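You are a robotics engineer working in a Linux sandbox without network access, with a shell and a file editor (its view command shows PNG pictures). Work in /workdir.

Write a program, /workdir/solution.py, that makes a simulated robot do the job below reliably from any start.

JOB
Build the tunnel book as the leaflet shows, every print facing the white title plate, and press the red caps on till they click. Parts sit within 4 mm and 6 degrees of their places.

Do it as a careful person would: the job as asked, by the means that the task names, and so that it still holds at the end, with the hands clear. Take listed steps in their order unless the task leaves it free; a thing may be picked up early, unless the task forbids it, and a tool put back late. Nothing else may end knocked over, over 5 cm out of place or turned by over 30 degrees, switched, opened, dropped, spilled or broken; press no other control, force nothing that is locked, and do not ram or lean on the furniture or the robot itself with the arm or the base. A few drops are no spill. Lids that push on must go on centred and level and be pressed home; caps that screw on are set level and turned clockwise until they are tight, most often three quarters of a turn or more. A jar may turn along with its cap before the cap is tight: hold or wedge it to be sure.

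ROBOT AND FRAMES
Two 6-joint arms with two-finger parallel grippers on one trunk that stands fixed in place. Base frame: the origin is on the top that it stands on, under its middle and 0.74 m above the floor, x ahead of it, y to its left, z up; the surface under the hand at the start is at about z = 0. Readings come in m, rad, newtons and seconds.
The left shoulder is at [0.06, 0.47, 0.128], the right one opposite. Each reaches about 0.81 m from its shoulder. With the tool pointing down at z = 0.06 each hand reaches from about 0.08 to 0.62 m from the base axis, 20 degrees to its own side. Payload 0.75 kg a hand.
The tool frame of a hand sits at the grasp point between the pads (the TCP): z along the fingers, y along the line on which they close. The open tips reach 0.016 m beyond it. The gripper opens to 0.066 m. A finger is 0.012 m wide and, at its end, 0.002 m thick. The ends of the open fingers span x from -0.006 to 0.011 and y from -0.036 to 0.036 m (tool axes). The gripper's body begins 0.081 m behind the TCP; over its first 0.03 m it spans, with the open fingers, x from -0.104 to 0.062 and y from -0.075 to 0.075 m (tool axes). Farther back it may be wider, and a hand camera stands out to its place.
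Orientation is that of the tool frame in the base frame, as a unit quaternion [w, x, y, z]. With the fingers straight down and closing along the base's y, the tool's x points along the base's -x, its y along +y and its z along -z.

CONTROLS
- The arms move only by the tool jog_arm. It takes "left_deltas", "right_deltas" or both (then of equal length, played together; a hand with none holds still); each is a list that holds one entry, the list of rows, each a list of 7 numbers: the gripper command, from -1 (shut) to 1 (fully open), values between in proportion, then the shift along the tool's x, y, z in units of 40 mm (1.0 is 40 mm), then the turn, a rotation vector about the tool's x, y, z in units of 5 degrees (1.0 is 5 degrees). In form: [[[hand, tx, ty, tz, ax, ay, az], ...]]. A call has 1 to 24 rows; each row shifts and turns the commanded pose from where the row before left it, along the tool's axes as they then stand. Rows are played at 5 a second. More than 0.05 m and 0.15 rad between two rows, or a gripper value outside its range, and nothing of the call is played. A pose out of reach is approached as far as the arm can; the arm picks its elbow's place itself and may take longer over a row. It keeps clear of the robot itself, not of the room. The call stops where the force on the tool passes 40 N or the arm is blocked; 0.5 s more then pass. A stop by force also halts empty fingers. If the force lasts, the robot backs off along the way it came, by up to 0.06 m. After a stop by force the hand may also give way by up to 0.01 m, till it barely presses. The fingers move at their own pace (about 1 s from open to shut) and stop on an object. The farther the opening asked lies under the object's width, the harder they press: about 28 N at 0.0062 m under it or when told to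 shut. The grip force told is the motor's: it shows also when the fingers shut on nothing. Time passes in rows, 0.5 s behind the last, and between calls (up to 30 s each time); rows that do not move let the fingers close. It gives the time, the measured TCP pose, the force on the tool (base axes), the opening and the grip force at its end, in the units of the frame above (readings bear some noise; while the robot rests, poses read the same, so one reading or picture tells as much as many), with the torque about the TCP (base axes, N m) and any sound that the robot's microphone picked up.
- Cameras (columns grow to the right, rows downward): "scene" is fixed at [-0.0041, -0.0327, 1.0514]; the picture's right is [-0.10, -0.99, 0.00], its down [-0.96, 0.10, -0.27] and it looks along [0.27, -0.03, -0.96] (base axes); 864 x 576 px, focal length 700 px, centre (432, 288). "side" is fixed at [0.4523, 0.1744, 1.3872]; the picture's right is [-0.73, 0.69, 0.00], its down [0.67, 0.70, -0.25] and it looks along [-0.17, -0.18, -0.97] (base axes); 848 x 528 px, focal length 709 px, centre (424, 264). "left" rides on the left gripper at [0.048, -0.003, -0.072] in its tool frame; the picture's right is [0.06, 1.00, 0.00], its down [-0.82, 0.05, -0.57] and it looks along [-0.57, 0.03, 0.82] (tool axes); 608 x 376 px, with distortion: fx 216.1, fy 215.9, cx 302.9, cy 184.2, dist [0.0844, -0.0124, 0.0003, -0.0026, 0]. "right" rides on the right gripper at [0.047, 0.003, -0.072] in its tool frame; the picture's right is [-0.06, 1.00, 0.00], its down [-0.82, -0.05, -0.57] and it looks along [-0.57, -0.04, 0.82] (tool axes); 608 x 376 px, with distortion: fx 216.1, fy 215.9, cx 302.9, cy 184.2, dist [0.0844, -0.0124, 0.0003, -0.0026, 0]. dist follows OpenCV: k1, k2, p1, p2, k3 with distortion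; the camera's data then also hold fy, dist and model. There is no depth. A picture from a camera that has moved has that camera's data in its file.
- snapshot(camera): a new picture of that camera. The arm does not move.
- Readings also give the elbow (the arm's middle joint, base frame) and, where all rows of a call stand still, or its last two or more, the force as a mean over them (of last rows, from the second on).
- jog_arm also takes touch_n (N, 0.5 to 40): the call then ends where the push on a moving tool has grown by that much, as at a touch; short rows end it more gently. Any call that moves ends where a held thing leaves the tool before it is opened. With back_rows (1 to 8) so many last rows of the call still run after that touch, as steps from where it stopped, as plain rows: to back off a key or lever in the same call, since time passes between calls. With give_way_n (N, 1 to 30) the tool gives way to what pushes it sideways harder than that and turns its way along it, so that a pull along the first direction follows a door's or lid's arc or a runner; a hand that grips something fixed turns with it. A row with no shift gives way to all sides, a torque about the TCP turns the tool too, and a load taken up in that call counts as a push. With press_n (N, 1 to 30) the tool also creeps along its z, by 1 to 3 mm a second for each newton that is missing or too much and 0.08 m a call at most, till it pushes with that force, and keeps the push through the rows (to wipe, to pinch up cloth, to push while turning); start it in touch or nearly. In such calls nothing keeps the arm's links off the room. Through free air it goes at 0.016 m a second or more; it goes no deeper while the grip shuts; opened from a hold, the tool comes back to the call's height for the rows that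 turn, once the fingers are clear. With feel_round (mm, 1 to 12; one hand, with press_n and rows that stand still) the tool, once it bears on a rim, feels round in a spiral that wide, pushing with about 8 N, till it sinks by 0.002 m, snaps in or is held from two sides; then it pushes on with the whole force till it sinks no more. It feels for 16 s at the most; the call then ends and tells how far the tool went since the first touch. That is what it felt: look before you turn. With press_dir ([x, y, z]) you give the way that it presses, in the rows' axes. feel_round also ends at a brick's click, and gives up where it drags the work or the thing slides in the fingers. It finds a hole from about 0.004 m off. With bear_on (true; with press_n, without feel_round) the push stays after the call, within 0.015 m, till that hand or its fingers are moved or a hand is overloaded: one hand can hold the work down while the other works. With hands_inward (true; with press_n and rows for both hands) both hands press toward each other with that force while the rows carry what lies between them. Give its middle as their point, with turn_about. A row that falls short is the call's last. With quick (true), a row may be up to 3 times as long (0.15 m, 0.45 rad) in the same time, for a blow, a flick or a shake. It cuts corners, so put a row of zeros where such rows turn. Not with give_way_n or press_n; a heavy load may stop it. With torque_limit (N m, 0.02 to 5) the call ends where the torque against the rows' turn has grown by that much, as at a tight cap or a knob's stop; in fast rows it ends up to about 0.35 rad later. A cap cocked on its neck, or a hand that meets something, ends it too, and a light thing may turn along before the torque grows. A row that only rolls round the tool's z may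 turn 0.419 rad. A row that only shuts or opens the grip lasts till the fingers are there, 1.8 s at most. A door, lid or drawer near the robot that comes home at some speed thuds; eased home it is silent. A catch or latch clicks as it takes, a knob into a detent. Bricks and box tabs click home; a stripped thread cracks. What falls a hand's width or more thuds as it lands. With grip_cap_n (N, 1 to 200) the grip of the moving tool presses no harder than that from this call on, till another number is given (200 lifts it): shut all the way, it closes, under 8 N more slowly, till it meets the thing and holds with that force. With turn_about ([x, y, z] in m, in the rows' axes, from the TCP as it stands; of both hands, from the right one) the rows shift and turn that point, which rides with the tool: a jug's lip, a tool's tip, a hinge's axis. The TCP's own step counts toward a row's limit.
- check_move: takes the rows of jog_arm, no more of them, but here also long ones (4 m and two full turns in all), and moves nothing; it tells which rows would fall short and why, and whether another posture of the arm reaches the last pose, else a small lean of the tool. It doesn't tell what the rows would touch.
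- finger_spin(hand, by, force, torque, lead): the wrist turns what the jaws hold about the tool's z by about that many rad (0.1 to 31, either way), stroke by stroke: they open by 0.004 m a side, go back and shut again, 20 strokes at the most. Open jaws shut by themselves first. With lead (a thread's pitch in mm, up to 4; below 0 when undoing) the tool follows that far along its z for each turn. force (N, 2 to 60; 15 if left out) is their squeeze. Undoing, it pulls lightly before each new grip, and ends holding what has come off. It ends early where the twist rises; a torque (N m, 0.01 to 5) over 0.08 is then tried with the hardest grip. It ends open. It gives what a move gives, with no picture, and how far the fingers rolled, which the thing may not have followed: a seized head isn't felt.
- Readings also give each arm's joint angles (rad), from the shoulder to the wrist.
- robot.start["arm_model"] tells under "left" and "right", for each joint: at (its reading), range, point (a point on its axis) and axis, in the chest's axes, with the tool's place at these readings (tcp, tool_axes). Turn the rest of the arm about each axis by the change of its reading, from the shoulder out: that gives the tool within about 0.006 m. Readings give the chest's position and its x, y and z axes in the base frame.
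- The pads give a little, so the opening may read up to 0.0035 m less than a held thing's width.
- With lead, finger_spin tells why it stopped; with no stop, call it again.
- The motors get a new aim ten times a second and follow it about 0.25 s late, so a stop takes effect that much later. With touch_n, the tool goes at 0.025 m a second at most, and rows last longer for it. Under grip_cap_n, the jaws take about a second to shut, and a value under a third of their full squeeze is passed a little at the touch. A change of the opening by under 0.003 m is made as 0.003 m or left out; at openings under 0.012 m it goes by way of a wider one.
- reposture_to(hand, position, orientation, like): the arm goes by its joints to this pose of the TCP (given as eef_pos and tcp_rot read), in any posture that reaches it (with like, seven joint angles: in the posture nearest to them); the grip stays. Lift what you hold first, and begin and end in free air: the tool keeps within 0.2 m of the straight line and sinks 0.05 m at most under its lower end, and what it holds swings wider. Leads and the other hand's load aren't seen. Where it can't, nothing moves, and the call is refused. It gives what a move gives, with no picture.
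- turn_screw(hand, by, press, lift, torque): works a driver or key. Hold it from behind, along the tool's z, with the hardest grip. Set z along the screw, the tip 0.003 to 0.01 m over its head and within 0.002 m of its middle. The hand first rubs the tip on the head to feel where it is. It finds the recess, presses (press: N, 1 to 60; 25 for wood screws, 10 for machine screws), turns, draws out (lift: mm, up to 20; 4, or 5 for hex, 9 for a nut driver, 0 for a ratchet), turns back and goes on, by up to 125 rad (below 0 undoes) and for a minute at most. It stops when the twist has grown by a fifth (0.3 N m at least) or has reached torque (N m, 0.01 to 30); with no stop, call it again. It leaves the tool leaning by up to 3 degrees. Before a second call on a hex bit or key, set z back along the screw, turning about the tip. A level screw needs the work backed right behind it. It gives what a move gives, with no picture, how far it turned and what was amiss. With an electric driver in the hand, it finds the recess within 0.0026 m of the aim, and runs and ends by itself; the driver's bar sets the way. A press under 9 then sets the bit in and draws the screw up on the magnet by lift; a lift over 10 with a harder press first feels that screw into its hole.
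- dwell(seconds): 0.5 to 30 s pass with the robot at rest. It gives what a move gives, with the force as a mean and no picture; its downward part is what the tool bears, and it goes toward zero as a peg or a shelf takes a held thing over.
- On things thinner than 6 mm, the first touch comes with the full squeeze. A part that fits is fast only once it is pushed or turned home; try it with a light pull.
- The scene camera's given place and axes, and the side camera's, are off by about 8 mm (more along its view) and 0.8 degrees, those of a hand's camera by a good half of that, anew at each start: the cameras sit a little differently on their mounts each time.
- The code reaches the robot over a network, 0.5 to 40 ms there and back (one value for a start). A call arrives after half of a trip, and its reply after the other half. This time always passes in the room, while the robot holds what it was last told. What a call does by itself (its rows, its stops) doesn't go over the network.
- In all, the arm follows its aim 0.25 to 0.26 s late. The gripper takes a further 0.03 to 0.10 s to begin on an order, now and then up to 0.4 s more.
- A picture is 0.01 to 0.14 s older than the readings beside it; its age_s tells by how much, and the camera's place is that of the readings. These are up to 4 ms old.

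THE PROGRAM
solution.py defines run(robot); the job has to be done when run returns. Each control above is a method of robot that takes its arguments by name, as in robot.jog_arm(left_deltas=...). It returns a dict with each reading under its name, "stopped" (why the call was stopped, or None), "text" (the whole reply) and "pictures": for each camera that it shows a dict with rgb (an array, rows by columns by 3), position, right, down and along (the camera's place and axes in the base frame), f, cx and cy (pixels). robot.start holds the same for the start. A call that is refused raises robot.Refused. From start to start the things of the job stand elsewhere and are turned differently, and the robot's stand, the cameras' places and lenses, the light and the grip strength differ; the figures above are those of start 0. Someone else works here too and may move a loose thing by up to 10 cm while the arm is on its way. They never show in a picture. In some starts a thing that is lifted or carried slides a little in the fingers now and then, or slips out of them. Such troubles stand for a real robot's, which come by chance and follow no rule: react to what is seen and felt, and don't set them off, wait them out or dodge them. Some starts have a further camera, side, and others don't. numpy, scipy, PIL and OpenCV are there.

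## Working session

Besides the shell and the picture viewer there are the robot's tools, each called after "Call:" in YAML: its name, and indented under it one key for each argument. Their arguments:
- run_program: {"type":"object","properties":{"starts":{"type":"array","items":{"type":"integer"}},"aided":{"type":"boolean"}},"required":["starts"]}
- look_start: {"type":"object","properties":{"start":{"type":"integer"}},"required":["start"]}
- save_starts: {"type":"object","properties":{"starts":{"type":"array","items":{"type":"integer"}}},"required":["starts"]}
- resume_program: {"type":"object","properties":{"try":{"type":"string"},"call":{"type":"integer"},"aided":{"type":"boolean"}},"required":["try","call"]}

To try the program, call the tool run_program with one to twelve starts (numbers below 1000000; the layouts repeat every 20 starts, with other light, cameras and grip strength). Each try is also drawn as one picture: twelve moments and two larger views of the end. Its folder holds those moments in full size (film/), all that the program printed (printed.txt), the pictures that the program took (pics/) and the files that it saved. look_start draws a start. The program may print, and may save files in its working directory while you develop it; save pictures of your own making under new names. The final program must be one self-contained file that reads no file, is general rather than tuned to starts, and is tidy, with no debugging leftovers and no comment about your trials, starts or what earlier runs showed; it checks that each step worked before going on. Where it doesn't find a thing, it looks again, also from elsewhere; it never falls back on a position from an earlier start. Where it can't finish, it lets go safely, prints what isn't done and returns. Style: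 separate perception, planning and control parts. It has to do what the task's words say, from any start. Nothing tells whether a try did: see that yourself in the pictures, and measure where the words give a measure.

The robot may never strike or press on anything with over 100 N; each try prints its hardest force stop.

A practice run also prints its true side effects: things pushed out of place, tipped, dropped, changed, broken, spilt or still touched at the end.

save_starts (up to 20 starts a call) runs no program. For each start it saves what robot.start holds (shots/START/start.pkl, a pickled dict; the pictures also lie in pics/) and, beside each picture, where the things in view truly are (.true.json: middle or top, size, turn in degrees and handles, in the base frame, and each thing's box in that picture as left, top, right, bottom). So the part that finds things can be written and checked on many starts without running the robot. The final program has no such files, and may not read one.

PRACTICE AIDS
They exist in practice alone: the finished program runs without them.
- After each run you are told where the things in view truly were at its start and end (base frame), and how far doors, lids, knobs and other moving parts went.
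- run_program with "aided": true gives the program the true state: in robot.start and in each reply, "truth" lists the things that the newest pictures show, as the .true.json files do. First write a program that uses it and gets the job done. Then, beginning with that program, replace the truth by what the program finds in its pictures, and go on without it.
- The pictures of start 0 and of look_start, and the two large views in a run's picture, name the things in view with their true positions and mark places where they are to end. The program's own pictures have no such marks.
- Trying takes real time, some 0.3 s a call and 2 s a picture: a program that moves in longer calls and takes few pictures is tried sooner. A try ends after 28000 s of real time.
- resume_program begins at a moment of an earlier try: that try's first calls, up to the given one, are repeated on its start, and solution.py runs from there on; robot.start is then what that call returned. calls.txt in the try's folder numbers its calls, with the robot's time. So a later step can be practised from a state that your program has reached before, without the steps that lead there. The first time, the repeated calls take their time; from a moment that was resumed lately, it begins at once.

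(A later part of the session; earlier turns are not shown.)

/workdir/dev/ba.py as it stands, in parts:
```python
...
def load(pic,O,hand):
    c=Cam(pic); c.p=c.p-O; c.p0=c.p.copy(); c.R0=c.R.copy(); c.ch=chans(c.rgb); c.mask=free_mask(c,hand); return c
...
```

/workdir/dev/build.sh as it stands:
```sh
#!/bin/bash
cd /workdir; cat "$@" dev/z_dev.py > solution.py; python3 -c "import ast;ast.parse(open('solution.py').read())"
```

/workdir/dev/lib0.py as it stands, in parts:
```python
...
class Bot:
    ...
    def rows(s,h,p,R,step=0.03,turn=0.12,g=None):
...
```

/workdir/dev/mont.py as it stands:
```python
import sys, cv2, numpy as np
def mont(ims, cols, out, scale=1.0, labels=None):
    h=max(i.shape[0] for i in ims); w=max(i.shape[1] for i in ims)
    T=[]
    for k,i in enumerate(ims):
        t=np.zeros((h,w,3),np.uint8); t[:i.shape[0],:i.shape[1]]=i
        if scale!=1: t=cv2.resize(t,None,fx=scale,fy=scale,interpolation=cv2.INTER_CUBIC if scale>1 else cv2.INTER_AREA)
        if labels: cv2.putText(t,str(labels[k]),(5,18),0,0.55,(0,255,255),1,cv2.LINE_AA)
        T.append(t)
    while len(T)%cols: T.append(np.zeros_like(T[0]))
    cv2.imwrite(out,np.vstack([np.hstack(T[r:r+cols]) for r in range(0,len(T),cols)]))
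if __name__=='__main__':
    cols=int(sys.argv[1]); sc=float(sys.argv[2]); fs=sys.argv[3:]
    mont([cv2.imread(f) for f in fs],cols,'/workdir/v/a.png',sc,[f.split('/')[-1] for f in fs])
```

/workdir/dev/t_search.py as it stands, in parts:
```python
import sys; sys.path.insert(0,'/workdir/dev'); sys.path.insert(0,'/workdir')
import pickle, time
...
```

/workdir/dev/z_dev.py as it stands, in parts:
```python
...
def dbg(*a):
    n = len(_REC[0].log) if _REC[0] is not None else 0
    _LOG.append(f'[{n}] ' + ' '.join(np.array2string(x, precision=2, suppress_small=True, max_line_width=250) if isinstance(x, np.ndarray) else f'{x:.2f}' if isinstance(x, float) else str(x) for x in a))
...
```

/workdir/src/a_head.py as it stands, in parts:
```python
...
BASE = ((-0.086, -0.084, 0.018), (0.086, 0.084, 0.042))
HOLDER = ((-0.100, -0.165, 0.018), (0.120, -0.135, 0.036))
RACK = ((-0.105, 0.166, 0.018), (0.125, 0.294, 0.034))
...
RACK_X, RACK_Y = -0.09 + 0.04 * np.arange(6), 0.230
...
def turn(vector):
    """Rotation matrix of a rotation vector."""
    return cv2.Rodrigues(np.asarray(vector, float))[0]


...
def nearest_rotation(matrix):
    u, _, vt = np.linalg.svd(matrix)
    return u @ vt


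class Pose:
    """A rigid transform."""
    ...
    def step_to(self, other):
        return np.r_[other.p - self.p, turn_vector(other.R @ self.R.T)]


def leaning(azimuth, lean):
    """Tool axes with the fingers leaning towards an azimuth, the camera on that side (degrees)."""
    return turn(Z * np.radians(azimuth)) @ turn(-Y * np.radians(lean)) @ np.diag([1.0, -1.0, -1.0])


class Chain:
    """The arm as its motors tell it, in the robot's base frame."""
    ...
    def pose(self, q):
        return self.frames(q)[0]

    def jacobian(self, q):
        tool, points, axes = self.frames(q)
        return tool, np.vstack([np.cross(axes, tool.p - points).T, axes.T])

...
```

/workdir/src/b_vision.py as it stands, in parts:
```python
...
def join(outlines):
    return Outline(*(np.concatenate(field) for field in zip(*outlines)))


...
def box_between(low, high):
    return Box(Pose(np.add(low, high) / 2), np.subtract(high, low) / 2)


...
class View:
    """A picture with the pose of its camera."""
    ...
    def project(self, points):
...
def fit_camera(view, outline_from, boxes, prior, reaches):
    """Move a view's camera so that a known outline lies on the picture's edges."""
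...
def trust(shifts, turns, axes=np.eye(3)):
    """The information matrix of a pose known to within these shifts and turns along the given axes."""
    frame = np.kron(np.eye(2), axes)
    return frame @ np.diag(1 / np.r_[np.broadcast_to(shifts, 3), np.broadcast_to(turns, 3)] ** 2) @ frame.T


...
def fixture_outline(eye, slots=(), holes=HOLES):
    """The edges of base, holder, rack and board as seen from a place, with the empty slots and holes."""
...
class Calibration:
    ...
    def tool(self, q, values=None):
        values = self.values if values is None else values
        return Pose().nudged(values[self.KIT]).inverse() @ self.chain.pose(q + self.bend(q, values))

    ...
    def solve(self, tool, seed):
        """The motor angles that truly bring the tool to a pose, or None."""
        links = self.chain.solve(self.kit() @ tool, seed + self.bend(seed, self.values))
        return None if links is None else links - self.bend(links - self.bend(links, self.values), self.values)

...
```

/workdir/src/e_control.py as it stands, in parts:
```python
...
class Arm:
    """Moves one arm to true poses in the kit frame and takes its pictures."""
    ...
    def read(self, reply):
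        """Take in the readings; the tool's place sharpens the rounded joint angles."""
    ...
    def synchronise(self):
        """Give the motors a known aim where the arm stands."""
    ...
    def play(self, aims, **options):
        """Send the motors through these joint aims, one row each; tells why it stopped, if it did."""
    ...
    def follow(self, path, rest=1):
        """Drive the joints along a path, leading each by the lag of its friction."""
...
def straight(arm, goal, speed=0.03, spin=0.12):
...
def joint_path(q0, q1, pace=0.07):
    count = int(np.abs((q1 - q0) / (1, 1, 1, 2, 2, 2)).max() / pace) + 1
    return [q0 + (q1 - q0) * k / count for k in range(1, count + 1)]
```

```bash
cd /workdir; cat runs/008_start4/dbg.txt | cut -d']' -f2
```

```text
 B1   0.0   0.0   0.0   0.0   0.0   0.0 | -0.34 -1.01 -2.55  0.32 -1.27  0.02 |  321.3   59.5  257.1 | -673.2  673.4 -220.7 -211.2 | 1870.6 -1871.1  613.4
 B1   0.0   0.0   0.0   0.0   0.0   0.0 | -0.26 -1.47 -3.13  0.42 -1.48 -0.04 |  321.3   59.7  257.1 | -673.2  673.4 -220.7 -211.2 | 1870.6 -1871.1  613.4
 B1  -1.0  -0.4   1.3   0.4  -2.3  -3.0 | -0.66 -1.24 -3.80  0.42 -2.03  0.02 |  321.3   59.9  257.1 | -673.2  673.4 -220.7 -211.2 | 1870.6 -1871.1  613.4
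 B1  -0.0   0.1  -0.3   0.0  -0.2  -0.0 | -0.36 -1.28 -3.38  0.44 -1.73 -0.01 |  321.3   60.1  257.1 | -673.2  673.4 -220.7 -211.2 | 1870.6 -1871.1  613.4
 B1  -0.6   0.3   0.5  -0.3   0.2  -0.0 | -0.66 -0.73 -3.10  0.27 -1.95 -0.00 |  321.3   60.3  257.1 | -673.2  673.4 -220.7 -211.2 | 1870.6 -1871.1  613.4
 B1  -0.1  -0.1   0.1  -0.1   0.1   0.0 | -0.41 -1.01 -3.58  0.45 -2.07  0.00 |  321.3   60.5  257.1 | -673.2  673.4 -220.7 -211.2 | 1870.6 -1871.1  613.4
 B1   0.0   0.0   0.0   0.0   0.0   0.0 | -0.86 -1.40 -3.98  0.40 -2.22  0.00 |  321.3   60.7  257.1 | -673.2  673.4 -220.7 -211.2 | 1870.6 -1871.1  613.4
 B1  -1.2  -0.2   8.5   2.3  -1.2  -4.0 | -0.88 -1.13 -4.08  0.36 -2.29 -0.00 |  321.3   60.9  257.1 | -673.2  673.4 -220.7 -211.2 | 1870.6 -1871.1  613.4
 B1   0.0   0.1   0.1  -0.0   0.0  -0.0 | -0.31 -1.35 -4.21  0.58 -2.28 -0.03 |  321.3   61.1  257.1 | -673.2  673.4 -220.7 -211.2 | 1870.6 -1871.1  613.4
 B1  -0.9   0.0   0.1   0.7  -0.0  -0.0 | -0.27 -0.75 -2.86  0.34 -1.59 -0.01 |  321.3   61.3  257.1 | -673.2  673.4 -220.7 -211.2 | 1870.6 -1871.1  613.4
 B1   0.0   0.0   0.0   0.0   0.0   0.0 | -0.20 -0.50 -2.68  0.35 -1.53 -0.04 |  321.3   61.5  257.1 | -673.2  673.4 -220.7 -211.2 | 1870.6 -1871.1  613.4
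 B1   0.0   0.0   0.0   0.0   0.0   0.0 | -0.43 -0.50 -2.42  0.24 -1.37 -0.01 |  321.3   61.7  257.1 | -673.2  673.4 -220.7 -211.2 | 1870.6 -1871.1  613.4
 B1  -0.8  -0.1   0.9   0.1  -0.0  -1.0 | -0.99 -1.06 -4.04  0.34 -2.32  0.01 |  321.3   61.9  257.1 | -673.2  673.4 -220.7 -211.2 | 1870.6 -1871.1  613.4
 B1  -0.1   0.1   0.3  -0.1   0.1   0.0 |  0.05 -0.41 -3.45  0.58 -2.25  0.01 |  321.3   62.1  257.1 | -673.2  673.4 -220.7 -211.2 | 1870.6 -1871.1  613.4
 B1  -0.4   0.2   2.1  -0.2  -0.0  -0.0 | -0.87 -0.86 -4.45  0.43 -2.76 -0.03 |  321.3   62.3  257.1 | -673.2  673.4 -220.7 -211.2 | 1870.6 -1871.1  613.4
 B1  -0.5  -0.5   1.7   0.6  -1.8  -4.0 | -0.59 -0.79 -4.36  0.51 -2.62 -0.01 |  321.3   62.5  257.1 | -673.2  673.4 -220.7 -211.2 | 1870.6 -1871.1  613.4
 B2  -0.5   0.1   0.2   1.8   0.1  -0.0 | -0.68 -1.22 -4.54  0.48 -2.57 -0.02 |  321.3   62.5  257.3 | -673.2  673.4 -220.7 -211.2 | 1870.6 -1871.1  613.4
 B2  -0.4   0.0  -0.0  -0.1  -0.1  -0.0 | -0.26 -0.12 -3.06  0.37 -2.10 -0.04 |  321.3   62.5  257.5 | -673.2  673.4 -220.7 -211.2 | 1870.6 -1871.1  613.4
 B2   0.0   0.0   0.0   0.0   0.0   0.0 | -1.13 -0.83 -3.47  0.18 -2.12 -0.02 |  321.3   62.5  257.7 | -673.2  673.4 -220.7 -211.2 | 1870.6 -1871.1  613.4
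 B2   0.0   0.0   0.0   0.0   0.0   0.0 | -0.57 -0.01 -2.65  0.25 -1.83 -0.02 |  321.3   62.5  257.9 | -673.2  673.4 -220.7 -211.2 | 1870.6 -1871.1  613.4
 B2  -0.5  -0.1   0.1  -0.2   0.1  -0.0 | -0.68 -0.28 -2.75  0.21 -1.85  0.02 |  321.3   62.5  258.1 | -673.2  673.4 -220.7 -211.2 | 1870.6 -1871.1  613.4
 B2   0.0   0.0   0.0   0.0   0.0   0.0 | -0.60  0.66 -1.20 -0.03 -1.26 -0.04 |  321.3   62.5  258.3 | -673.2  673.4 -220.7 -211.2 | 1870.6 -1871.1  613.4
 B2  -0.0   0.4  -0.5   0.1   1.5  -0.0 | -0.44  1.68  0.77 -0.30 -0.42  0.01 |  321.3   62.5  258.5 | -673.2  673.4 -220.7 -211.2 | 1870.6 -1871.1  613.4
 B2   0.0   0.0   0.0   0.0   0.0   0.0 |  0.12  1.45  0.61 -0.10 -0.39 -0.01 |  321.3   62.5  258.7 | -673.2  673.4 -220.7 -211.2 | 1870.6 -1871.1  613.4
 B2   0.0   0.0   0.0   0.0   0.0   0.0 | -0.19  1.63  0.42 -0.18 -0.62 -0.02 |  321.3   62.5  258.9 | -673.2  673.4 -220.7 -211.2 | 1870.6 -1871.1  613.4
 B2  -0.1  -0.5   0.8  -0.2   1.8   2.0 |  0.48  2.28  1.58 -0.19 -0.01 -0.07 |  321.3   62.5  259.1 | -673.2  673.4 -220.7 -211.2 | 1870.6 -1871.1  613.4
 B2   0.0   0.0   0.0   0.0   0.0   0.0 | -0.60  0.27 -1.74  0.09 -1.37  0.01 |  321.3   62.5  259.3 | -673.2  673.4 -220.7 -211.2 | 1870.6 -1871.1  613.4
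 B2   0.0   0.0   0.0   0.0   0.0   0.0 | -0.78  0.78 -1.62 -0.05 -1.53 -0.05 |  321.3   62.5  259.5 | -673.2  673.4 -220.7 -211.2 | 1870.6 -1871.1  613.4
 B3   0.0   0.0   0.0   0.0   0.0   0.0 | -0.50  0.54 -1.49  0.05 -1.30 -0.02 |  321.3   62.5  259.5 | -673.3  673.5 -220.5 -210.9 | 1871.1 -1871.6  612.7
 B3   0.0   0.0   0.0   0.0   0.0   0.0 | -0.57  0.73 -1.44  0.02 -1.37 -0.03 |  321.3   62.5  259.5 | -673.4  673.6 -220.2 -210.7 | 1871.6 -1872.1  612.0
 B3   0.0   0.0   0.0   0.0   0.0   0.0 | -0.43  0.85 -1.37  0.06 -1.32 -0.03 |  321.3   62.5  259.5 | -673.5  673.7 -219.9 -210.4 | 1872.1 -1872.7  611.4
 B3  -0.1   0.4  -0.6  -6.9   5.4   2.0 |  0.39  3.19  3.81 -0.51  1.23  0.03 |  321.3   62.5  259.5 | -673.5  673.7 -219.7 -210.1 | 1872.6 -1873.2  610.7
 B3  -0.0   0.5  -1.3  -0.1   1.3   1.0 |  0.06  2.82  3.65 -0.62  1.22  0.02 |  321.3   62.5  259.5 | -673.6  673.8 -219.4 -209.9 | 1873.1 -1873.7  610.1
 B3   0.4  -0.3  -0.5  -1.8   1.8   2.0 |  0.48  2.55  3.30 -0.45  1.13  0.00 |  321.3   62.5  259.5 | -673.7  673.9 -219.1 -209.6 | 1873.6 -1874.2  609.4
 B3  -0.1   0.3  -1.5  -0.1   2.2   0.0 | -0.02  2.77  3.62 -0.72  1.20 -0.04 |  321.3   62.5  259.5 | -673.8  674.0 -218.9 -209.3 | 1874.1 -1874.7  608.7
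 B3   0.0   0.0   0.0   0.0   0.0   0.0 |  0.38  3.05  4.32 -0.73  1.74 -0.01 |  321.3   62.5  259.5 | -673.9  674.1 -218.6 -209.0 | 1874.6 -1875.2  608.1
 B3   0.0   0.0   0.0   0.0   0.0   0.0 |  0.86  2.48  3.68 -0.41  1.55 -0.03 |  321.3   62.5  259.5 | -674.0  674.2 -218.3 -208.8 | 1875.1 -1875.7  607.4
 B3   0.0   0.0   0.0   0.0   0.0   0.0 |  0.43  2.28  3.35 -0.47  1.36 -0.00 |  321.3   62.5  259.5 | -674.1  674.3 -218.0 -208.5 | 1875.7 -1876.3  606.8
 B3   0.3  -0.6  -5.6  -6.8   4.8   4.0 |  0.24  2.86  4.08 -0.63  1.52 -0.02 |  321.3   62.5  259.5 | -674.1  674.4 -217.8 -208.2 | 1876.2 -1876.8  606.1
 B3   1.5  -0.1   0.1  -0.2   0.1   3.0 |  0.09  2.40  3.48 -0.56  1.33  0.00 |  321.3   62.5  259.5 | -674.2  674.4 -217.5 -208.0 | 1876.7 -1877.3  605.4
 B3   0.1  -0.1   0.1   0.0   0.1   0.0 | -0.31  0.94 -0.11 -0.19 -0.37 -0.05 |  321.3   62.5  259.5 | -674.3  674.5 -217.2 -207.7 | 1877.2 -1877.8  604.8
 B3   0.0   0.0   0.0   0.0   0.0   0.0 |  0.02  0.52 -0.30 -0.05 -0.32 -0.04 |  321.3   62.5  259.5 | -674.4  674.6 -217.0 -207.4 | 1877.7 -1878.3  604.1
 B3   0.0   0.0   0.0   0.0   0.0   0.0 | -0.15  1.01  0.00 -0.22 -0.30 -0.08 |  321.3   62.5  259.5 | -674.5  674.7 -216.7 -207.2 | 1878.2 -1878.8  603.4
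 B3   0.0   0.0   0.0   0.0   0.0   0.0 | -0.30  0.66 -0.11 -0.22 -0.24 -0.06 |  321.3   62.5  259.5 | -674.6  674.8 -216.4 -206.9 | 1878.7 -1879.3  602.8
 B3   0.5   0.1  -0.1   0.2  -0.1   2.0 | -0.27  1.73  2.65 -0.60  1.28 -0.04 |  321.3   62.5  259.5 | -674.6  674.9 -216.2 -206.6 | 1879.2 -1879.8  602.1
 B3   0.0   0.0   0.0   0.0   0.0   0.0 |  0.45  1.91  2.23 -0.33  0.91 -0.02 |  321.3   62.5  259.5 | -674.7  675.0 -215.9 -206.3 | 1879.7 -1880.3  601.4
 B3   0.8  -0.1  -8.8  -7.1   9.2   7.0 |  0.45  2.65  4.62 -0.65  2.05 -0.05 |  321.3   62.5  259.5 | -674.8  675.0 -215.6 -206.1 | 1880.2 -1880.9  600.8
 B3   0.3  -0.4  -0.7  -1.0   1.4   0.0 |  0.77  2.20  4.53 -0.49  2.18  0.03 |  321.3   62.5  259.5 | -674.9  675.1 -215.4 -205.8 | 1880.7 -1881.4  600.1
 B3   0.0   0.0   0.0   0.0   0.0   0.0 |  0.50  2.21  4.51 -0.58  2.14  0.02 |  321.3   62.5  259.5 | -675.0  675.2 -215.1 -205.5 | 1881.2 -1881.9  599.4
 B3   1.5   0.5   0.1  -0.2  -0.1   2.0 |  0.60  2.62  4.43 -0.53  1.98  0.01 |  321.3   62.5  259.5 | -675.0  675.3 -214.8 -205.3 | 1881.7 -1882.4  598.8
 B3   0.0   0.0   0.0   0.0   0.0   0.0 |  0.57  1.81  3.83 -0.44  1.91 -0.01 |  321.3   62.5  259.5 | -675.1  675.4 -214.5 -205.0 | 1882.2 -1882.9  598.1
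 B3   0.0   0.0   0.0   0.0   0.0   0.0 |  0.43  2.89  4.82 -0.68  2.15  0.00 |  321.3   62.5  259.5 | -675.2  675.5 -214.3 -204.7 | 1882.7 -1883.4  597.4
 B5   1.4  -0.4  -2.8  -2.1   1.6   3.0 |  0.14  2.60  4.54 -0.71  2.00  0.01 |  321.3   62.5  259.5 |  675.5 -675.2  214.4  204.6 | 1883.5 -1882.7  597.7
 B5  -0.0  -0.1  -0.1   0.0  -0.0   0.0 | -0.08  1.56  1.78 -0.33  0.50 -0.02 |  321.3   62.5  259.5 |  675.8 -674.9  214.4  204.6 | 1884.4 -1882.1  598.0
 B5   0.0   0.0   0.0   0.0   0.0   0.0 | -0.09  1.49  1.55 -0.30  0.34  0.01 |  321.3   62.5  259.5 |  676.0 -674.7  214.5  204.5 | 1885.2 -1881.4  598.2
 B5   0.0   0.0   0.0   0.0   0.0   0.0 | -0.22  0.99  1.27 -0.30  0.37 -0.01 |  321.3   62.5  259.5 |  676.3 -674.4  214.6  204.4 | 1886.0 -1880.7  598.5
 B5   0.0   0.0   0.0   0.0   0.0   0.0 | -0.26  0.89  0.92 -0.25  0.15  0.02 |  321.3   62.5  259.5 |  676.6 -674.1  214.7  204.3 | 1886.9 -1880.1  598.7
 B5   0.0   0.0   0.0   0.0   0.0   0.0 |  0.24  2.21  3.77 -0.56  1.62  0.01 |  321.3   62.5  259.5 |  676.8 -673.9  214.8  204.2 | 1887.7 -1879.4  599.0
 B5   0.0   0.0   0.0   0.0   0.0   0.0 |  0.48  1.31  1.28 -0.06  0.23  0.00 |  321.3   62.5  259.5 |  677.1 -673.6  214.8  204.1 | 1888.5 -1878.7  599.2
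 B5   1.0   0.0   0.1  -8.7  -4.9   7.0 | -0.76  0.18 -1.82  0.03 -1.34  0.00 |  321.3   62.5  259.5 |  677.4 -673.3  214.9  204.0 | 1889.4 -1878.1  599.5
 B5   0.1   0.1  -0.2   0.1   1.8  -0.0 |  0.36  1.51  2.35 -0.41  0.88 -0.07 |  321.3   62.5  259.5 |  677.6 -673.0  215.0  204.0 | 1890.2 -1877.4  599.7
 B5   0.0   0.0   0.0   0.0   0.0   0.0 |  0.24  1.46  2.36 -0.47  0.89 -0.09 |  321.3   62.5  259.5 |  677.9 -672.8  215.1  203.9 | 1891.1 -1876.7  600.0
 B5   0.0   0.0   0.0   0.0   0.0   0.0 |  0.35  1.72  2.68 -0.50  1.04 -0.09 |  321.3   62.5  259.5 |  678.2 -672.5  215.2  203.8 | 1891.9 -1876.1  600.3
 B5   0.0   0.0   0.0   0.0   0.0   0.0 |  0.63  1.87  2.60 -0.33  0.93 -0.04 |  321.3   62.5  259.5 |  678.4 -672.2  215.3  203.7 | 1892.7 -1875.4  600.5
 B5   0.0   0.0   0.0   0.0   0.0   0.0 |  0.57  1.26  2.01 -0.27  0.78 -0.08 |  321.3   62.5  259.5 |  678.7 -672.0  215.3  203.6 | 1893.6 -1874.7  600.8
 B5   0.0   0.0   0.0   0.0   0.0   0.0 |  0.32  1.86  2.56 -0.46  0.89 -0.05 |  321.3   62.5  259.5 |  679.0 -671.7  215.4  203.5 | 1894.4 -1874.0  601.0
 B5  -0.1   0.1  -0.1  -0.0  -0.1  10.0 | -0.03  1.56  1.12 -0.17  0.18 -0.01 |  321.3   62.5  259.5 |  679.3 -671.4  215.5  203.4 | 1895.2 -1873.4  601.3
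 B5   0.0   0.0   0.0   0.0   0.0   0.0 | -0.85  0.46 -0.67 -0.15 -0.54 -0.00 |  321.3   62.5  259.5 |  679.5 -671.1  215.6  203.4 | 1896.1 -1872.7  601.5
 B5   0.0   0.0   0.0   0.0   0.0   0.0 |  0.42  1.96  3.02 -0.34  1.36  0.00 |  321.3   62.5  259.5 |  679.8 -670.9  215.7  203.3 | 1896.9 -1872.0  601.8
 B5   0.0   0.0   0.0   0.0   0.0   0.0 |  0.00  0.63  0.00  0.03 -0.28  0.02 |  321.3   62.5  259.5 |  680.1 -670.6  215.7  203.2 | 1897.8 -1871.4  602.0
 B5   0.0   0.0   0.0   0.0   0.0   0.0 | -0.55 -0.16 -1.04 -0.02 -0.51 -0.03 |  321.3   62.5  259.5 |  680.3 -670.3  215.8  203.1 | 1898.6 -1870.7  602.3
 B5   0.0   0.0   0.0   0.0   0.0   0.0 |  0.06  0.97  0.51 -0.02 -0.00  0.01 |  321.3   62.5  259.5 |  680.6 -670.1  215.9  203.0 | 1899.4 -1870.0  602.6
 B5   0.0   0.0   0.0   0.0   0.0   0.0 | -0.22  0.56  0.12 -0.05 -0.14  0.00 |  321.3   62.5  259.5 |  680.9 -669.8  216.0  202.9 | 1900.3 -1869.3  602.8
 B5   0.0   0.0   0.0   0.0   0.0   0.0 | -0.44  0.48  0.30 -0.18  0.01 -0.00 |  321.3   62.5  259.5 |  681.1 -669.5  216.1  202.8 | 1901.1 -1868.7  603.1
 B5   0.0   0.0   0.0   0.0   0.0   0.0 | -0.61  0.15 -0.90 -0.01 -0.53  0.01 |  321.3   62.5  259.5 |  681.4 -669.2  216.1  202.7 | 1901.9 -1868.0  603.3
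 B5  -0.1   0.3   0.1  -0.1  -9.0   6.0 | -1.11 -1.29 -4.19  0.37 -2.35 -0.02 |  321.3   62.5  259.5 |  681.7 -669.0  216.2  202.7 | 1902.8 -1867.3  603.6
```

```bash
cd /workdir; cat > dev/x2.py <<'EOF'

def run(robot):
    L, R = Arm(robot, 'left'), Arm(robot, 'right')
    R.synchronise(); R.follow(straight(R, Pose((0.27, -0.33, 0.25), R.tool.R)))
    L.synchronise()
    q = L.calibration.solve(Pose((0.32, 0.06, 0.25), leaning(-90, 35)), np.array([0.9, 0.2, 1.2, 0.3, 1.0, 2.4]))
    L.follow(joint_path(L.q, q), 2)
    def show(tag, q1):
        t, J = L.chain.jacobian(L.q)
        o = robot.log[-1]['out']
        tau = J.T @ np.r_[o['left_ft_force'], o['left_torque']]
        dbg(tag, ' '.join('%5.1f' % v for v in (L.q - q1) * 1e3), '|', ' '.join('%5.1f' % v for v in (L.q - L.aim) * 1e3), '|', '%5.2f' % tau[2], o['time'])
    d = np.array([-1, 0, 1, 1, -1, 0]) * 1e-3
    L.follow([L.q + 10 * d])
    for k in range(16):
        q1 = L.q.copy(); a = L.aim + d; L.play([a + np.eye(6)[5] * 0.04, a]); show('kick', q1)
    for k in range(14):
        q1 = L.q.copy(); a = L.aim + d
        here = L.chain.pose(a)
        x, y, z, w = Rotation.from_matrix(here.R).as_quat()
        like = np.zeros(7); like[Chain.USED] = L.aim = a
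        L.read(robot.reposture_to(hand='left', position=here.p.tolist(), orientation=[w, x, y, z], like=like.tolist()))
        show('rep ', q1)
    q1 = L.q.copy(); L.play([L.aim]); show('still', q1)
    for k in range(16):
        q1 = L.q.copy(); a = L.aim + d; L.play([a - 30 * d + np.array([0, 0.03, 0, 0, 0, .03]), a]); show('big', q1)
EOF
dev/build.sh src/a_head.py src/b_vision.py src/e_control.py dev/x2.py
```

```text
(no output)
```

Call:
run_program:
  starts: [4]
  aided: true

```text
start 4: the program ran to its end; ended at 51 s after 52 calls; force stops 0; side effects: none; picture: runs/009_start4/film.png
truly, at the start (base frame, m): black scene card middle [0.275, 0.25, 0.071], turned -90.0 degrees; green scene card middle [0.395, 0.25, 0.071], turned -90.0 degrees; teal scene card middle [0.195, 0.25, 0.071], turned -90.0 degrees; blue scene card middle [0.315, 0.25, 0.071], turned -90.0 degrees; purple scene card middle [0.235, 0.25, 0.071], turned -90.0 degrees; orange scene card middle [0.355, 0.25, 0.071], turned -90.0 degrees; pillar middle [0.205, -0.13, 0.08], turned 90.0 degrees; pillar middle [0.265, -0.13, 0.08], turned 90.0 degrees; pillar middle [0.325, -0.13, 0.08], turned 90.0 degrees; pillar middle [0.385, -0.13, 0.08], turned 90.0 degrees; top rail middle [0.285, -0.252, 0.023], turned -90.0 degrees; top rail middle [0.376, -0.359, 0.023], turned 41.0 degrees; red end cap middle [0.168, -0.22, 0.027], turned -122.0 degrees; red end cap middle [0.109, -0.206, 0.009], turned 86.0 degrees; red end cap middle [0.405, 0.063, 0.027], turned 143.0 degrees; red end cap middle [0.453, 0.021, 0.027], turned -5.0 degrees
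truly, at the end (base frame, m): black scene card middle [0.275, 0.25, 0.071], turned -90.0 degrees; green scene card middle [0.395, 0.25, 0.071], turned -90.0 degrees; teal scene card middle [0.195, 0.25, 0.071], turned -90.0 degrees; blue scene card middle [0.315, 0.25, 0.071], turned -90.0 degrees; purple scene card middle [0.235, 0.25, 0.071], turned -90.0 degrees; orange scene card middle [0.355, 0.25, 0.071], turned -90.0 degrees; pillar middle [0.205, -0.13, 0.08], turned 90.0 degrees; pillar middle [0.265, -0.13, 0.08], turned 90.0 degrees; pillar middle [0.325, -0.13, 0.08], turned 90.0 degrees; pillar middle [0.385, -0.13, 0.08], turned 90.0 degrees; top rail middle [0.285, -0.252, 0.023], turned -90.0 degrees; top rail middle [0.376, -0.359, 0.023], turned 41.0 degrees; red end cap middle [0.168, -0.22, 0.027], turned -122.0 degrees; red end cap middle [0.109, -0.206, 0.009], turned 86.0 degrees; red end cap middle [0.405, 0.063, 0.027], turned 143.0 degrees; red end cap middle [0.453, 0.021, 0.027], turned -5.0 degrees
```

```bash
cd /workdir; cat runs/009_start4/dbg.txt | cut -d']' -f2
```

```text
 kick  -1.4  -0.0   0.5   4.1  -3.6   1.0 |   0.3  27.3  -2.1  -1.2   4.3   4.0 | -3.95 10.80
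 kick  -0.1   0.0   1.8   0.0  -1.2  -0.0 |   1.3  27.4  -1.3  -2.2   4.1   4.0 | -4.04 11.70
 kick   0.3  -0.1   5.2   0.1  -5.8  -1.0 |   2.6  27.2   2.9  -3.1  -0.7   3.0 | -2.58 12.70
 kick  -0.8   0.1  -0.1   1.7  -0.2   7.0 |   2.8  27.4   1.8  -2.4   0.2  10.0 | -2.18 13.60
 kick  -1.0  -0.0   0.0   1.3   0.1  -2.0 |   2.8  27.4   0.9  -2.0   1.3   8.0 | -1.95 14.50
 kick  -0.1   0.3   2.2  -1.1  -3.0   3.0 |   3.7  27.7   2.1  -4.1  -0.7  11.0 | -4.23 15.50
 kick  -1.3  -0.1   1.4   2.7   1.5  -7.0 |   3.4  27.6   2.5  -2.4   1.8   4.0 | -3.55 16.40
 kick   0.1   0.4   0.0   0.0  -0.1   7.0 |   4.5  28.0   1.5  -3.4   2.7  11.0 | -2.61 17.40
 kick  -1.7  -0.5   3.1  -1.6  -3.6  -5.0 |   3.8  27.5   3.7  -6.0   0.1   6.0 | -4.51 18.40
 kick  -1.2  -0.0   1.6   3.7  -0.4  -5.0 |   3.6  27.5   4.3  -3.3   0.7   1.0 | -4.07 19.30
 kick  -0.7   0.1   0.7   0.3  -1.4   9.0 |   3.9  27.6   4.0  -4.0   0.3  10.0 | -0.20 20.20
 kick  -2.6   0.4  -0.0   4.8  -0.2  -9.0 |   2.4  27.9   3.0  -0.2   1.1   1.0 | -4.14 21.20
 kick  -3.2  -0.2  -0.0  -0.1   0.0   5.0 |   0.1  27.8   1.9  -1.3   2.1   6.0 | -2.49 22.10
 kick   0.3  -0.0  -0.1  -1.9  -0.0   2.0 |   1.4  27.8   0.9  -4.2   3.1   8.0 | -3.40 23.10
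 kick  -1.3   0.5   5.2   4.2  -3.0  -2.0 |   1.1  28.2   5.1  -1.0   1.1   6.0 | -4.46 24.00
 kick  -2.0  -0.3   1.2   3.1  -0.4  -5.0 |   0.1  27.9   5.3   1.1   1.7   1.0 | -3.31 25.00
 rep   -0.5  -0.5   1.0  -3.3  -1.1   2.0 |   0.6  27.3   5.3  -3.2   1.6   3.0 | -1.16 25.80
 rep    0.0   0.0   0.0   0.0   0.0   0.0 |   1.6  27.3   4.3  -4.2   2.6   3.0 | -1.60 26.50
 rep   -0.4   0.2   0.0  -0.1  -0.1  -0.0 |   2.3  27.5   3.3  -5.3   3.5   3.0 | -0.93 27.20
 rep    0.0   0.0   0.0   0.0   0.0   0.0 |   3.3  27.5   2.3  -6.3   4.5   3.0 | -0.95 28.00
 rep   -0.2   0.3  -0.7   0.0  -3.6  -0.0 |   4.0  27.8   0.6  -7.3   1.9   3.0 | -3.98 28.70
 rep    0.0   0.0   0.0   0.0   0.0   0.0 |   5.0  27.8  -0.4  -8.3   2.9   3.0 | -4.10 29.40
 rep   -3.3   0.2   2.2   1.9   0.0  -0.0 |   2.7  28.0   0.8  -7.4   3.9   3.0 | -4.45 30.20
 rep    0.0   0.0   0.0   0.0   0.0   0.0 |   3.7  28.0  -0.2  -8.4   4.9   3.0 | -4.50 30.90
 rep    0.0   0.0   0.0   0.0   0.0   0.0 |   4.7  28.0  -1.2  -9.4   5.9   3.0 | -4.55 31.60
 rep   -3.4  -0.1   6.6  10.3  -9.1  -4.0 |   2.3  27.8   4.5  -0.1  -2.2  -1.0 | -4.42 32.40
 rep   -3.4   0.3   1.0   2.9  -0.1  -3.0 |  -0.0  28.1   4.5   1.7  -1.4  -4.0 | -4.48 33.10
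 rep   -0.1  -0.1   0.1  -0.1   0.1   0.0 |   0.8  28.0   3.6   0.7  -0.3  -4.0 | -4.71 33.90
 rep    0.0   0.0   0.0   0.0   0.0   0.0 |   1.8  28.0   2.6  -0.3   0.7  -4.0 | -4.54 34.60
 rep   -2.5  -0.3   0.1  -0.2   0.1   3.0 |   0.3  27.7   1.6  -1.5   1.9  -1.0 | -1.85 35.30
 still  -0.5   0.1  -0.1   0.5   0.1   0.0 |  -0.2  27.8   1.6  -1.0   1.9  -1.0 | -1.78 36.10
 big   3.3  -0.3  -3.0  -1.2   7.0   4.0 |   4.1  27.6  -2.4  -3.2   9.9   3.0 | -1.97 37.00
 big  -0.8   1.3  -4.4   1.3  -5.0   1.0 |   4.3  28.8  -7.9  -3.0   5.9   4.0 | -3.67 37.90
 big  -2.9  -0.6   1.2  -1.3   3.3  -1.0 |   2.4  28.2  -7.7  -5.3  10.2   3.0 | -3.53 38.90
 big  -1.8   0.8  -0.3  -4.2   2.3   1.0 |   1.6  29.0  -8.9 -10.5  13.5   4.0 | -1.75 39.90
 big   4.0   0.1   2.0  -2.7  -7.0   7.0 |   6.5  29.0  -8.0 -14.1   7.5  11.0 | -3.71 40.80
 big  -2.6  -0.2   3.7   8.2  -2.1  -3.0 |   4.9  28.8  -5.2  -7.0   6.5   8.0 | -4.52 41.90
 big  -3.7   0.7  -1.5   6.0   0.1  -9.0 |   2.2  29.5  -7.8  -2.0   7.5  -1.0 | -3.83 42.80
 big   2.4  -0.1   8.2  -7.4  -0.7   9.0 |   5.5  29.4  -0.6 -10.4   7.8   8.0 | -4.13 43.80
 big   0.0   0.5   1.4   6.9  -6.9  -2.0 |   6.5  29.9  -0.2  -4.5   1.9   6.0 | -3.82 44.80
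 big  -4.8   0.3   7.1   7.3  -3.0 -12.0 |   2.7  30.2   5.9   1.9  -0.0  -6.0 | -3.99 45.70
 big  -0.4  -0.5  -1.6  -7.0   0.7   3.0 |   3.3  29.7   3.3  -6.1   1.7  -3.0 | -3.32 46.60
 big  -5.5  -0.0   2.2   6.6   0.8  -3.0 |  -1.2  29.7   4.6  -0.5   3.6  -6.0 | -4.21 47.60
 big   0.2   0.3  -2.1  -6.8   3.2   5.0 |  -0.0  30.0   1.5  -8.3   7.7  -1.0 | -2.13 48.50
 big   1.9  -0.1  -3.3   0.8  -3.5   4.0 |   2.8  29.9  -2.8  -8.4   5.3   3.0 | -3.42 49.40
 big   1.9  -0.4  -3.0  -2.8   3.5   5.0 |   5.7  29.5  -6.8 -12.3   9.7   8.0 | -3.77 50.40
 big  -2.4   0.1   1.5   1.6   3.9   2.0 |   4.3  29.6  -6.3 -11.7  14.7  10.0 | -0.59 51.30
```

```bash
cd /workdir; cat > dev/t_q.py <<'EOF'
import pickle, numpy as np, sys
exec(open('/workdir/src/a_head.py').read())
np.set_printoptions(precision=1, suppress=True, linewidth=200, sign=' ', floatmode='fixed')
d=pickle.load(open('/workdir/runs/008_start4/log.pkl','rb'))
ch=Chain(d['start'],'left')
cmd=None; out=[]
for i,c in enumerate(d['log']):
    kw=c['kw']; o=c['out']
    if c['name']=='reposture_to' and kw['hand']=='left':
        w,x,y,z=kw['orientation']; cmd=Pose(kw['position'],Rotation.from_quat([x,y,z,w]).as_matrix())
    elif 'left_deltas' in kw:
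        for r in kw['left_deltas'][0]:
            cmd=cmd@Pose(np.array(r[1:4])*0.04,turn(np.array(r[4:])*np.radians(5)))
    else: continue
    q=np.array(o['left_joint angles'])[[0,1,3,4,5,6]]
    t,J=ch.jacobian(q); rows=J[:3]
    q=q+rows.T@np.linalg.solve(rows@rows.T+0.03*np.eye(3),np.array(o['left_eef_pos'])-t.p)
    aim=ch.solve(cmd,q)
    W=np.r_[o['left_ft_force'],o['left_torque']]
    tau=J.T@W
    out.append(np.r_[(q-aim)*1e3,tau,W])
    if i<34: print(i,(q-aim)*1e3,tau,'%5.1f'%((q-aim)[2]*1e3-1.8*tau[2]))
out=np.array(out)[3:]
u,s,vt=np.linalg.svd(out[:,12:]-out[:,12:].mean(0),full_matrices=False); print(s); print(vt*10)
EOF
python3 dev/t_q.py
```

```text
2 [ 0.7  3.6 -0.1 -1.7  0.1 -0.0] [-0.2 -1.8 -1.3 -0.1 -0.1 -0.0]   2.3
3 [  3.4  39.9  -6.7 -11.2   9.0   2.8] [-1.1 -0.1 -4.6  0.3 -3.2 -0.0]   1.5
4 [-0.2 18.1  4.3  0.9  2.1 -2.0] [-0.7 -1.1 -2.7  0.2 -1.3 -0.0]   9.1
5 [ 0.1 18.7  3.6  0.7  2.1 -1.6] [-0.3 -1.0 -2.5  0.3 -1.3  0.0]   8.2
6 [ 0.4 19.2  2.9  0.5  2.1 -1.2] [-0.3 -1.5 -3.1  0.4 -1.5 -0.0]   8.5
7 [-0.3 19.3  3.6  0.8 -0.1 -3.8] [-0.7 -1.2 -3.8  0.4 -2.0  0.0]  10.4
8 [ 0.1 19.9  2.6  0.6 -0.4 -3.3] [-0.4 -1.3 -3.4  0.4 -1.7 -0.0]   8.7
9 [-0.2 20.7  2.5  0.1 -0.2 -2.9] [-0.7 -0.7 -3.1  0.3 -2.0 -0.0]   8.1
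10 [ 0.1 21.1  1.9 -0.1 -0.0 -2.5] [-0.4 -1.0 -3.6  0.5 -2.1  0.0]   8.4
11 [ 0.4 21.6  1.3 -0.3 -0.0 -2.1] [-0.9 -1.4 -4.0  0.4 -2.2  0.0]   8.4
12 [-0.5 21.9  9.1  1.9 -1.2 -5.7] [-0.9 -1.1 -4.1  0.4 -2.3 -0.0]  16.5
13 [-0.2 22.6  8.5  1.7 -1.2 -5.3] [-0.3 -1.3 -4.2  0.6 -2.3 -0.0]  16.1
14 [-0.7 23.1  8.0  2.2 -1.2 -4.8] [-0.3 -0.8 -2.9  0.3 -1.6 -0.0]  13.1
15 [-0.3 23.6  7.3  2.0 -1.2 -4.4] [-0.2 -0.5 -2.7  0.4 -1.5 -0.0]  12.1
16 [-0.0 24.1  6.6  1.8 -1.2 -4.0] [-0.4 -0.5 -2.4  0.2 -1.4 -0.0]  11.0
17 [-0.5 24.6  6.9  1.7 -1.3 -4.6] [-1.0 -1.1 -4.0  0.3 -2.3  0.0]  14.1
18 [-0.2 25.2  6.5  1.5 -1.1 -4.2] [ 0.1 -0.4 -3.4  0.6 -2.2  0.0]  12.7
19 [-0.3 25.9  7.9  1.1 -1.2 -3.8] [-0.9 -0.9 -4.4  0.4 -2.8 -0.0]  15.9
20 [-0.5 25.9  9.0  1.5 -3.0 -7.3] [-0.6 -0.8 -4.4  0.5 -2.6 -0.0]  16.8
21 [-1.0 26.0  9.8  3.4 -3.6 -7.7] [-0.7 -1.2 -4.5  0.5 -2.6 -0.0]  18.0
22 [-1.4 26.0 10.4  3.4 -4.3 -8.0] [-0.3 -0.1 -3.1  0.4 -2.1 -0.0]  15.9
23 [-1.4 26.0 11.1  3.6 -4.9 -8.3] [-1.1 -0.8 -3.5  0.2 -2.1 -0.0]  17.3
24 [-1.4 26.0 11.8  3.7 -5.5 -8.6] [-0.6 -0.0 -2.6  0.3 -1.8 -0.0]  16.5
25 [-1.9 25.9 12.5  3.7 -6.0 -8.9] [-0.7 -0.3 -2.8  0.2 -1.9  0.0]  17.5
26 [-1.9 25.9 13.2  3.8 -6.6 -9.2] [-0.6  0.7 -1.2 -0.0 -1.3 -0.0]  15.3
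27 [-1.9 26.3 13.4  4.0 -5.7 -9.5] [-0.4  1.7  0.8 -0.3 -0.4  0.0]  12.0
28 [-1.9 26.3 14.0  4.2 -6.3 -9.8] [ 0.1  1.4  0.6 -0.1 -0.4 -0.0]  12.9
29 [ -1.9  26.3  14.7   4.3  -6.9 -10.2] [-0.2  1.6  0.4 -0.2 -0.6 -0.0]  14.0
30 [-2.0 25.8 16.2  4.3 -5.8 -8.5] [ 0.5  2.3  1.6 -0.2 -0.0 -0.1]  13.3
31 [-2.0 25.8 16.8  4.4 -6.4 -8.8] [-0.6  0.3 -1.7  0.1 -1.4  0.0]  19.9
32 [-2.0 25.8 17.5  4.6 -7.0 -9.1] [-0.8  0.8 -1.6 -0.0 -1.5 -0.0]  20.4
33 [-2.2 25.4 18.2  5.4 -7.8 -9.8] [-0.5  0.5 -1.5  0.0 -1.3 -0.0]  20.9
[ 76.1   9.6   5.1   0.9   0.4   0.2]
[[-5.4  6.3 -5.5 -0.2 -0.1  0.1]
 [-2.4  5.1  8.2  0.5  0.4 -0.3]
 [ 8.0  5.8 -1.3  0.1  0.5 -0.3]
 [ 0.4  0.5  0.7 -7.1 -5.8  3.8]
 [ 0.3  0.2 -0.0  6.4 -7.7  0.4]
 [-0.1 -0.1  0.0 -2.8 -2.7 -9.2]]
```

```bash
cd /workdir; cat > dev/lib.py <<'EOF'
import pickle, json, sys, os, glob, time
sys.path.insert(0,'/workdir/dev')
from mont import mont
for _f in ('a_head','b_vision'):
    exec(compile(open(f'/workdir/src/{_f}.py').read(), _f, 'exec'))
np.set_printoptions(precision=2, suppress=True, linewidth=200)
def load_pic(path):
    d=json.load(open(path.replace('.png','.json'))); d['rgb']=cv2.imread(path)[...,::-1].copy(); return d
def pic_pose(d):
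    return Pose(d['position'], nearest_rotation(np.array([d['right'],d['down'],d['along']]).T))
class Canvas:
    def __init__(s, view, scale=2, crop=None, gamma=1.0):
        s.v=view; s.k=scale; h,w=view.rgb.shape[:2]; s.c=crop or (0,0,w,h)
        x0,y0,x1,y1=s.c
        im=view.rgb[y0:y1,x0:x1,::-1]
        if gamma!=1: im=(255*(im/255.)**gamma).astype(np.uint8)
        s.im=cv2.resize(im,None,fx=scale,fy=scale,interpolation=cv2.INTER_CUBIC)
    def px(s,p): return (np.asarray(p)-s.c[:2]+0.5)*s.k-0.5
    def dots(s,P,col=(0,255,0),r=1,pix=False):
        for u in s.px(P if pix else s.v.project(P)): 
            if np.abs(u).max()<1e4: cv2.circle(s.im,tuple(int(round(x)) for x in u),r,col,-1)
    def seg(s,a,b,col=(0,255,0)):
        P=s.px(s.v.project(np.linspace(a,b,8)))
        cv2.polylines(s.im,[np.clip(P,-5000,5000).round().astype(np.int32)],False,col,1,cv2.LINE_AA)
    def corners(s,C,col=(0,255,0)):
        for i in range(8):
            for b in (1,2,4):
                if not i&b: s.seg(C[i],C[i|b],col)
    def box(s,pose,low,high,col=(0,255,0)):
        s.corners(pose(np.array([(x,y,z) for x in (low[0],high[0]) for y in (low[1],high[1]) for z in (low[2],high[2])])),col)
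    def save(s,n='a'): cv2.imwrite(f'/workdir/v/{n}.png',s.im)
EOF
cat > dev/t_hand.py <<'EOF'
from lib import *
r='/workdir/runs/006_start4/'
ims=[]
for n,az in ((133,180),(137,90)):
    d=load_pic(r+f'pics/{n}_scene.png'); P=pic_pose(d); P.p-=np.array([0.285,0.02,0])
    v=View(d,P)
    boxes=[box_between(*b) for b in (HOLDER,RACK,BASE)]+[box_between((x-.002,.175,.018),(x+.002,.285,.123)) for x in RACK_X]
    f=fit_camera(v,lambda e:fixture_outline(e),boxes,trust(0.01,0.02),(14,10,7,5,3,2,2)); print(f.agreeing,f.tried,P.step_to(f.pose)*1e3)
    a=pickle.load(open(r+f'hand{az}.pkl','rb')); T=Pose(a[2],a[3])
    c=Canvas(v,4,(350,50,540,290) if az==180 else (370,50,560,290),0.6)
    c.box(T,(-0.025,-0.075,-0.111),(0.025,0.075,-0.081))
    c.box(T,(-0.115,-0.025,-0.14),(-0.055,0.025,-0.095),(0,255,255))
    c.box(T,(0.035,-0.015,-0.095),(0.062,0.015,-0.065),(255,255,0))
    for s in (-1,1):
        c.corners(T(np.array([(x,s*(0.033+y),z) for z,xs,ys in ((0.016,(-.006,.006),(0,.002)),(-0.05,(-.018,.018),(0,.022))) for x in xs for y in ys])),(255,0,255))
    ims.append(c.im)
mont(ims,2,'/workdir/v/a.png')
EOF
cd dev; python3 t_hand.py
```

```text
221 297 [-9.24  3.4  -7.18  4.14 -4.27  8.29]
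222 297 [-9.44  3.36 -7.26  4.04 -4.35  8.45]
```

View /workdir/v/a.png

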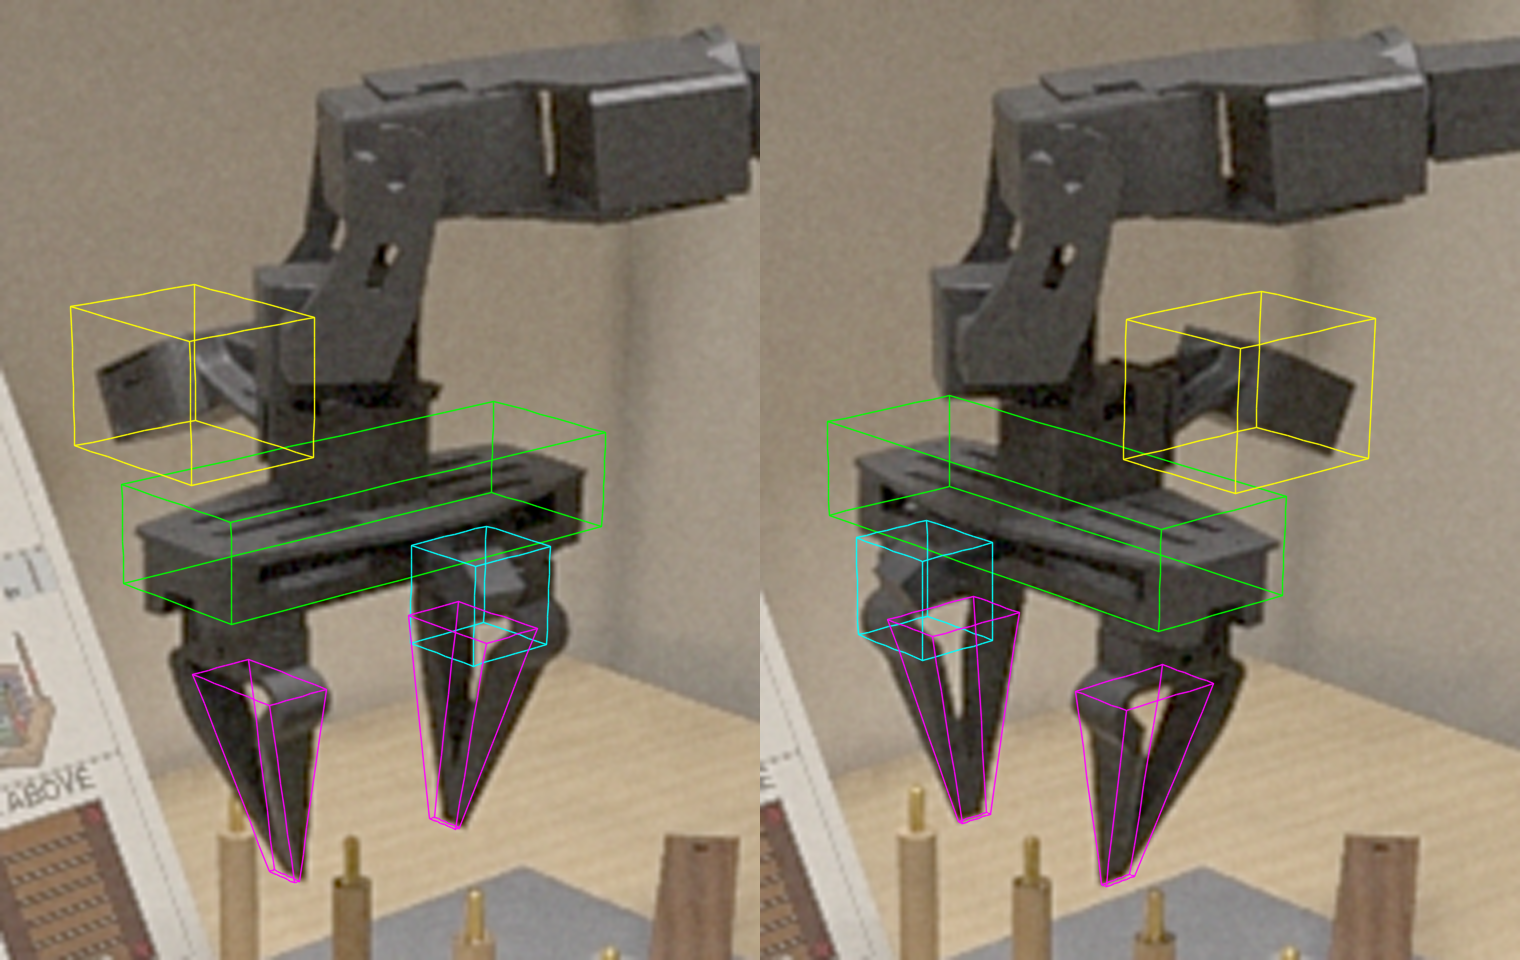

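```bash
cd /workdir; cat > dev/t_lag.py <<'EOF'
from lib import *
# lag against gravity moment, from the long moves of earlier runs
for run in ('004_start0','004_start4','004_start15','006_start4'):
    d=pickle.load(open(f'/workdir/runs/{run}/log.pkl','rb'))
    print(run, d.keys() if isinstance(d,dict) else type(d), len(d['log']), [ (c['name']) for c in d['log'][:6]], d['log'][0].keys())
d=pickle.load(open('/workdir/runs/006_start4/log.pkl','rb'))
ch=Chain(d['start'],'left'); print(ch.low,ch.high); print(ch.points, ch.zero)
EOF
cd dev; python3 t_lag.py; sed -n 1,60p kin.py
```

```text
004_start0 dict_keys(['start', 'log']) 280 ['jog_arm', 'jog_arm', 'snapshot', 'snapshot', 'jog_arm', 'jog_arm'] dict_keys(['name', 'kw', 'out', 'tag', 'cmd', 'dt'])
004_start4 dict_keys(['start', 'log']) 280 ['jog_arm', 'jog_arm', 'snapshot', 'snapshot', 'jog_arm', 'jog_arm'] dict_keys(['name', 'kw', 'out', 'tag', 'cmd', 'dt'])
004_start15 dict_keys(['start', 'log']) 280 ['jog_arm', 'jog_arm', 'snapshot', 'snapshot', 'jog_arm', 'jog_arm'] dict_keys(['name', 'kw', 'out', 'tag', 'cmd', 'dt'])
006_start4 dict_keys(['start', 'log']) 116 ['reposture_to', 'jog_arm', 'reposture_to', 'jog_arm', 'jog_arm', 'snapshot'] dict_keys(['name', 'kw', 'out'])
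[-3.05 -1.82  0.03 -3.05 -1.83 -3.05] [3.05 1.22 3.11 3.05 2.2  3.05]
[[0.06 0.47 0.08]
 [0.06 0.47 0.13]
 [0.14 0.37 0.4 ]
 [0.27 0.21 0.42]
 [0.33 0.14 0.43]
 [0.33 0.14 0.33]] [0.89 0.24 1.23 0.   1.68 0.89]
import numpy as np
from scipy.spatial.transform import Rotation as Rot
def rotv(v):
    v=np.asarray(v,float); a=np.linalg.norm(v)
    if a<1e-12: return np.eye(3)
    k=v/a; K=np.array([[0,-k[2],k[1]],[k[2],0,-k[0]],[-k[1],k[0],0]])
    return np.eye(3)+np.sin(a)*K+(1-np.cos(a))*K@K
def logR(R): return Rot.from_matrix(R).as_rotvec()
IDX=[0,1,3,4,5,6]
class Kin:
    def __init__(s,start,h):
        m=start['arm_model'][h]; c=np.array(start['chest position'])
        s.q0=np.array(m['at'])[IDX]; s.rng=np.array(m['range'])[IDX]
        s.pt=np.array(m['point'])[IDX]+c; s.ax=np.array(m['axis'])[IDX]; s.ax/=np.linalg.norm(s.ax,axis=1)[:,None]
        s.tcp=np.array(m['tcp'])+c; u,_,vt=np.linalg.svd(np.array(m['tool_axes']).T); s.R=u@vt
    def fk(s,q,full=False):
        R=np.eye(3); t=np.zeros(3); P=[];A=[]
        for i in range(6):
            P.append(R@s.pt[i]+t); A.append(R@s.ax[i])
            Ri=rotv(s.ax[i]*(q[i]-s.q0[i])); t=t+R@(s.pt[i]-Ri@s.pt[i]); R=R@Ri
        p=R@s.tcp+t
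        if full: return p,R@s.R,np.array(P),np.array(A)
        return p,R@s.R
    def jac(s,q):
        p,R,P,A=s.fk(q,True); return p,R,np.vstack([np.cross(A,p-P).T,A.T])
    def ik(s,p,R,q):
        q=np.array(q,float)
        for it in range(60):
            pc,Rc,J=s.jac(q); e=np.r_[p-pc,logR(R@Rc.T)]
            if np.linalg.norm(e)<1e-6: break
            d=J.T@np.linalg.solve(J@J.T+1e-5*np.eye(6),e); q+=d*min(1,0.3/np.abs(d).max())
        return q,np.linalg.norm(e)
```

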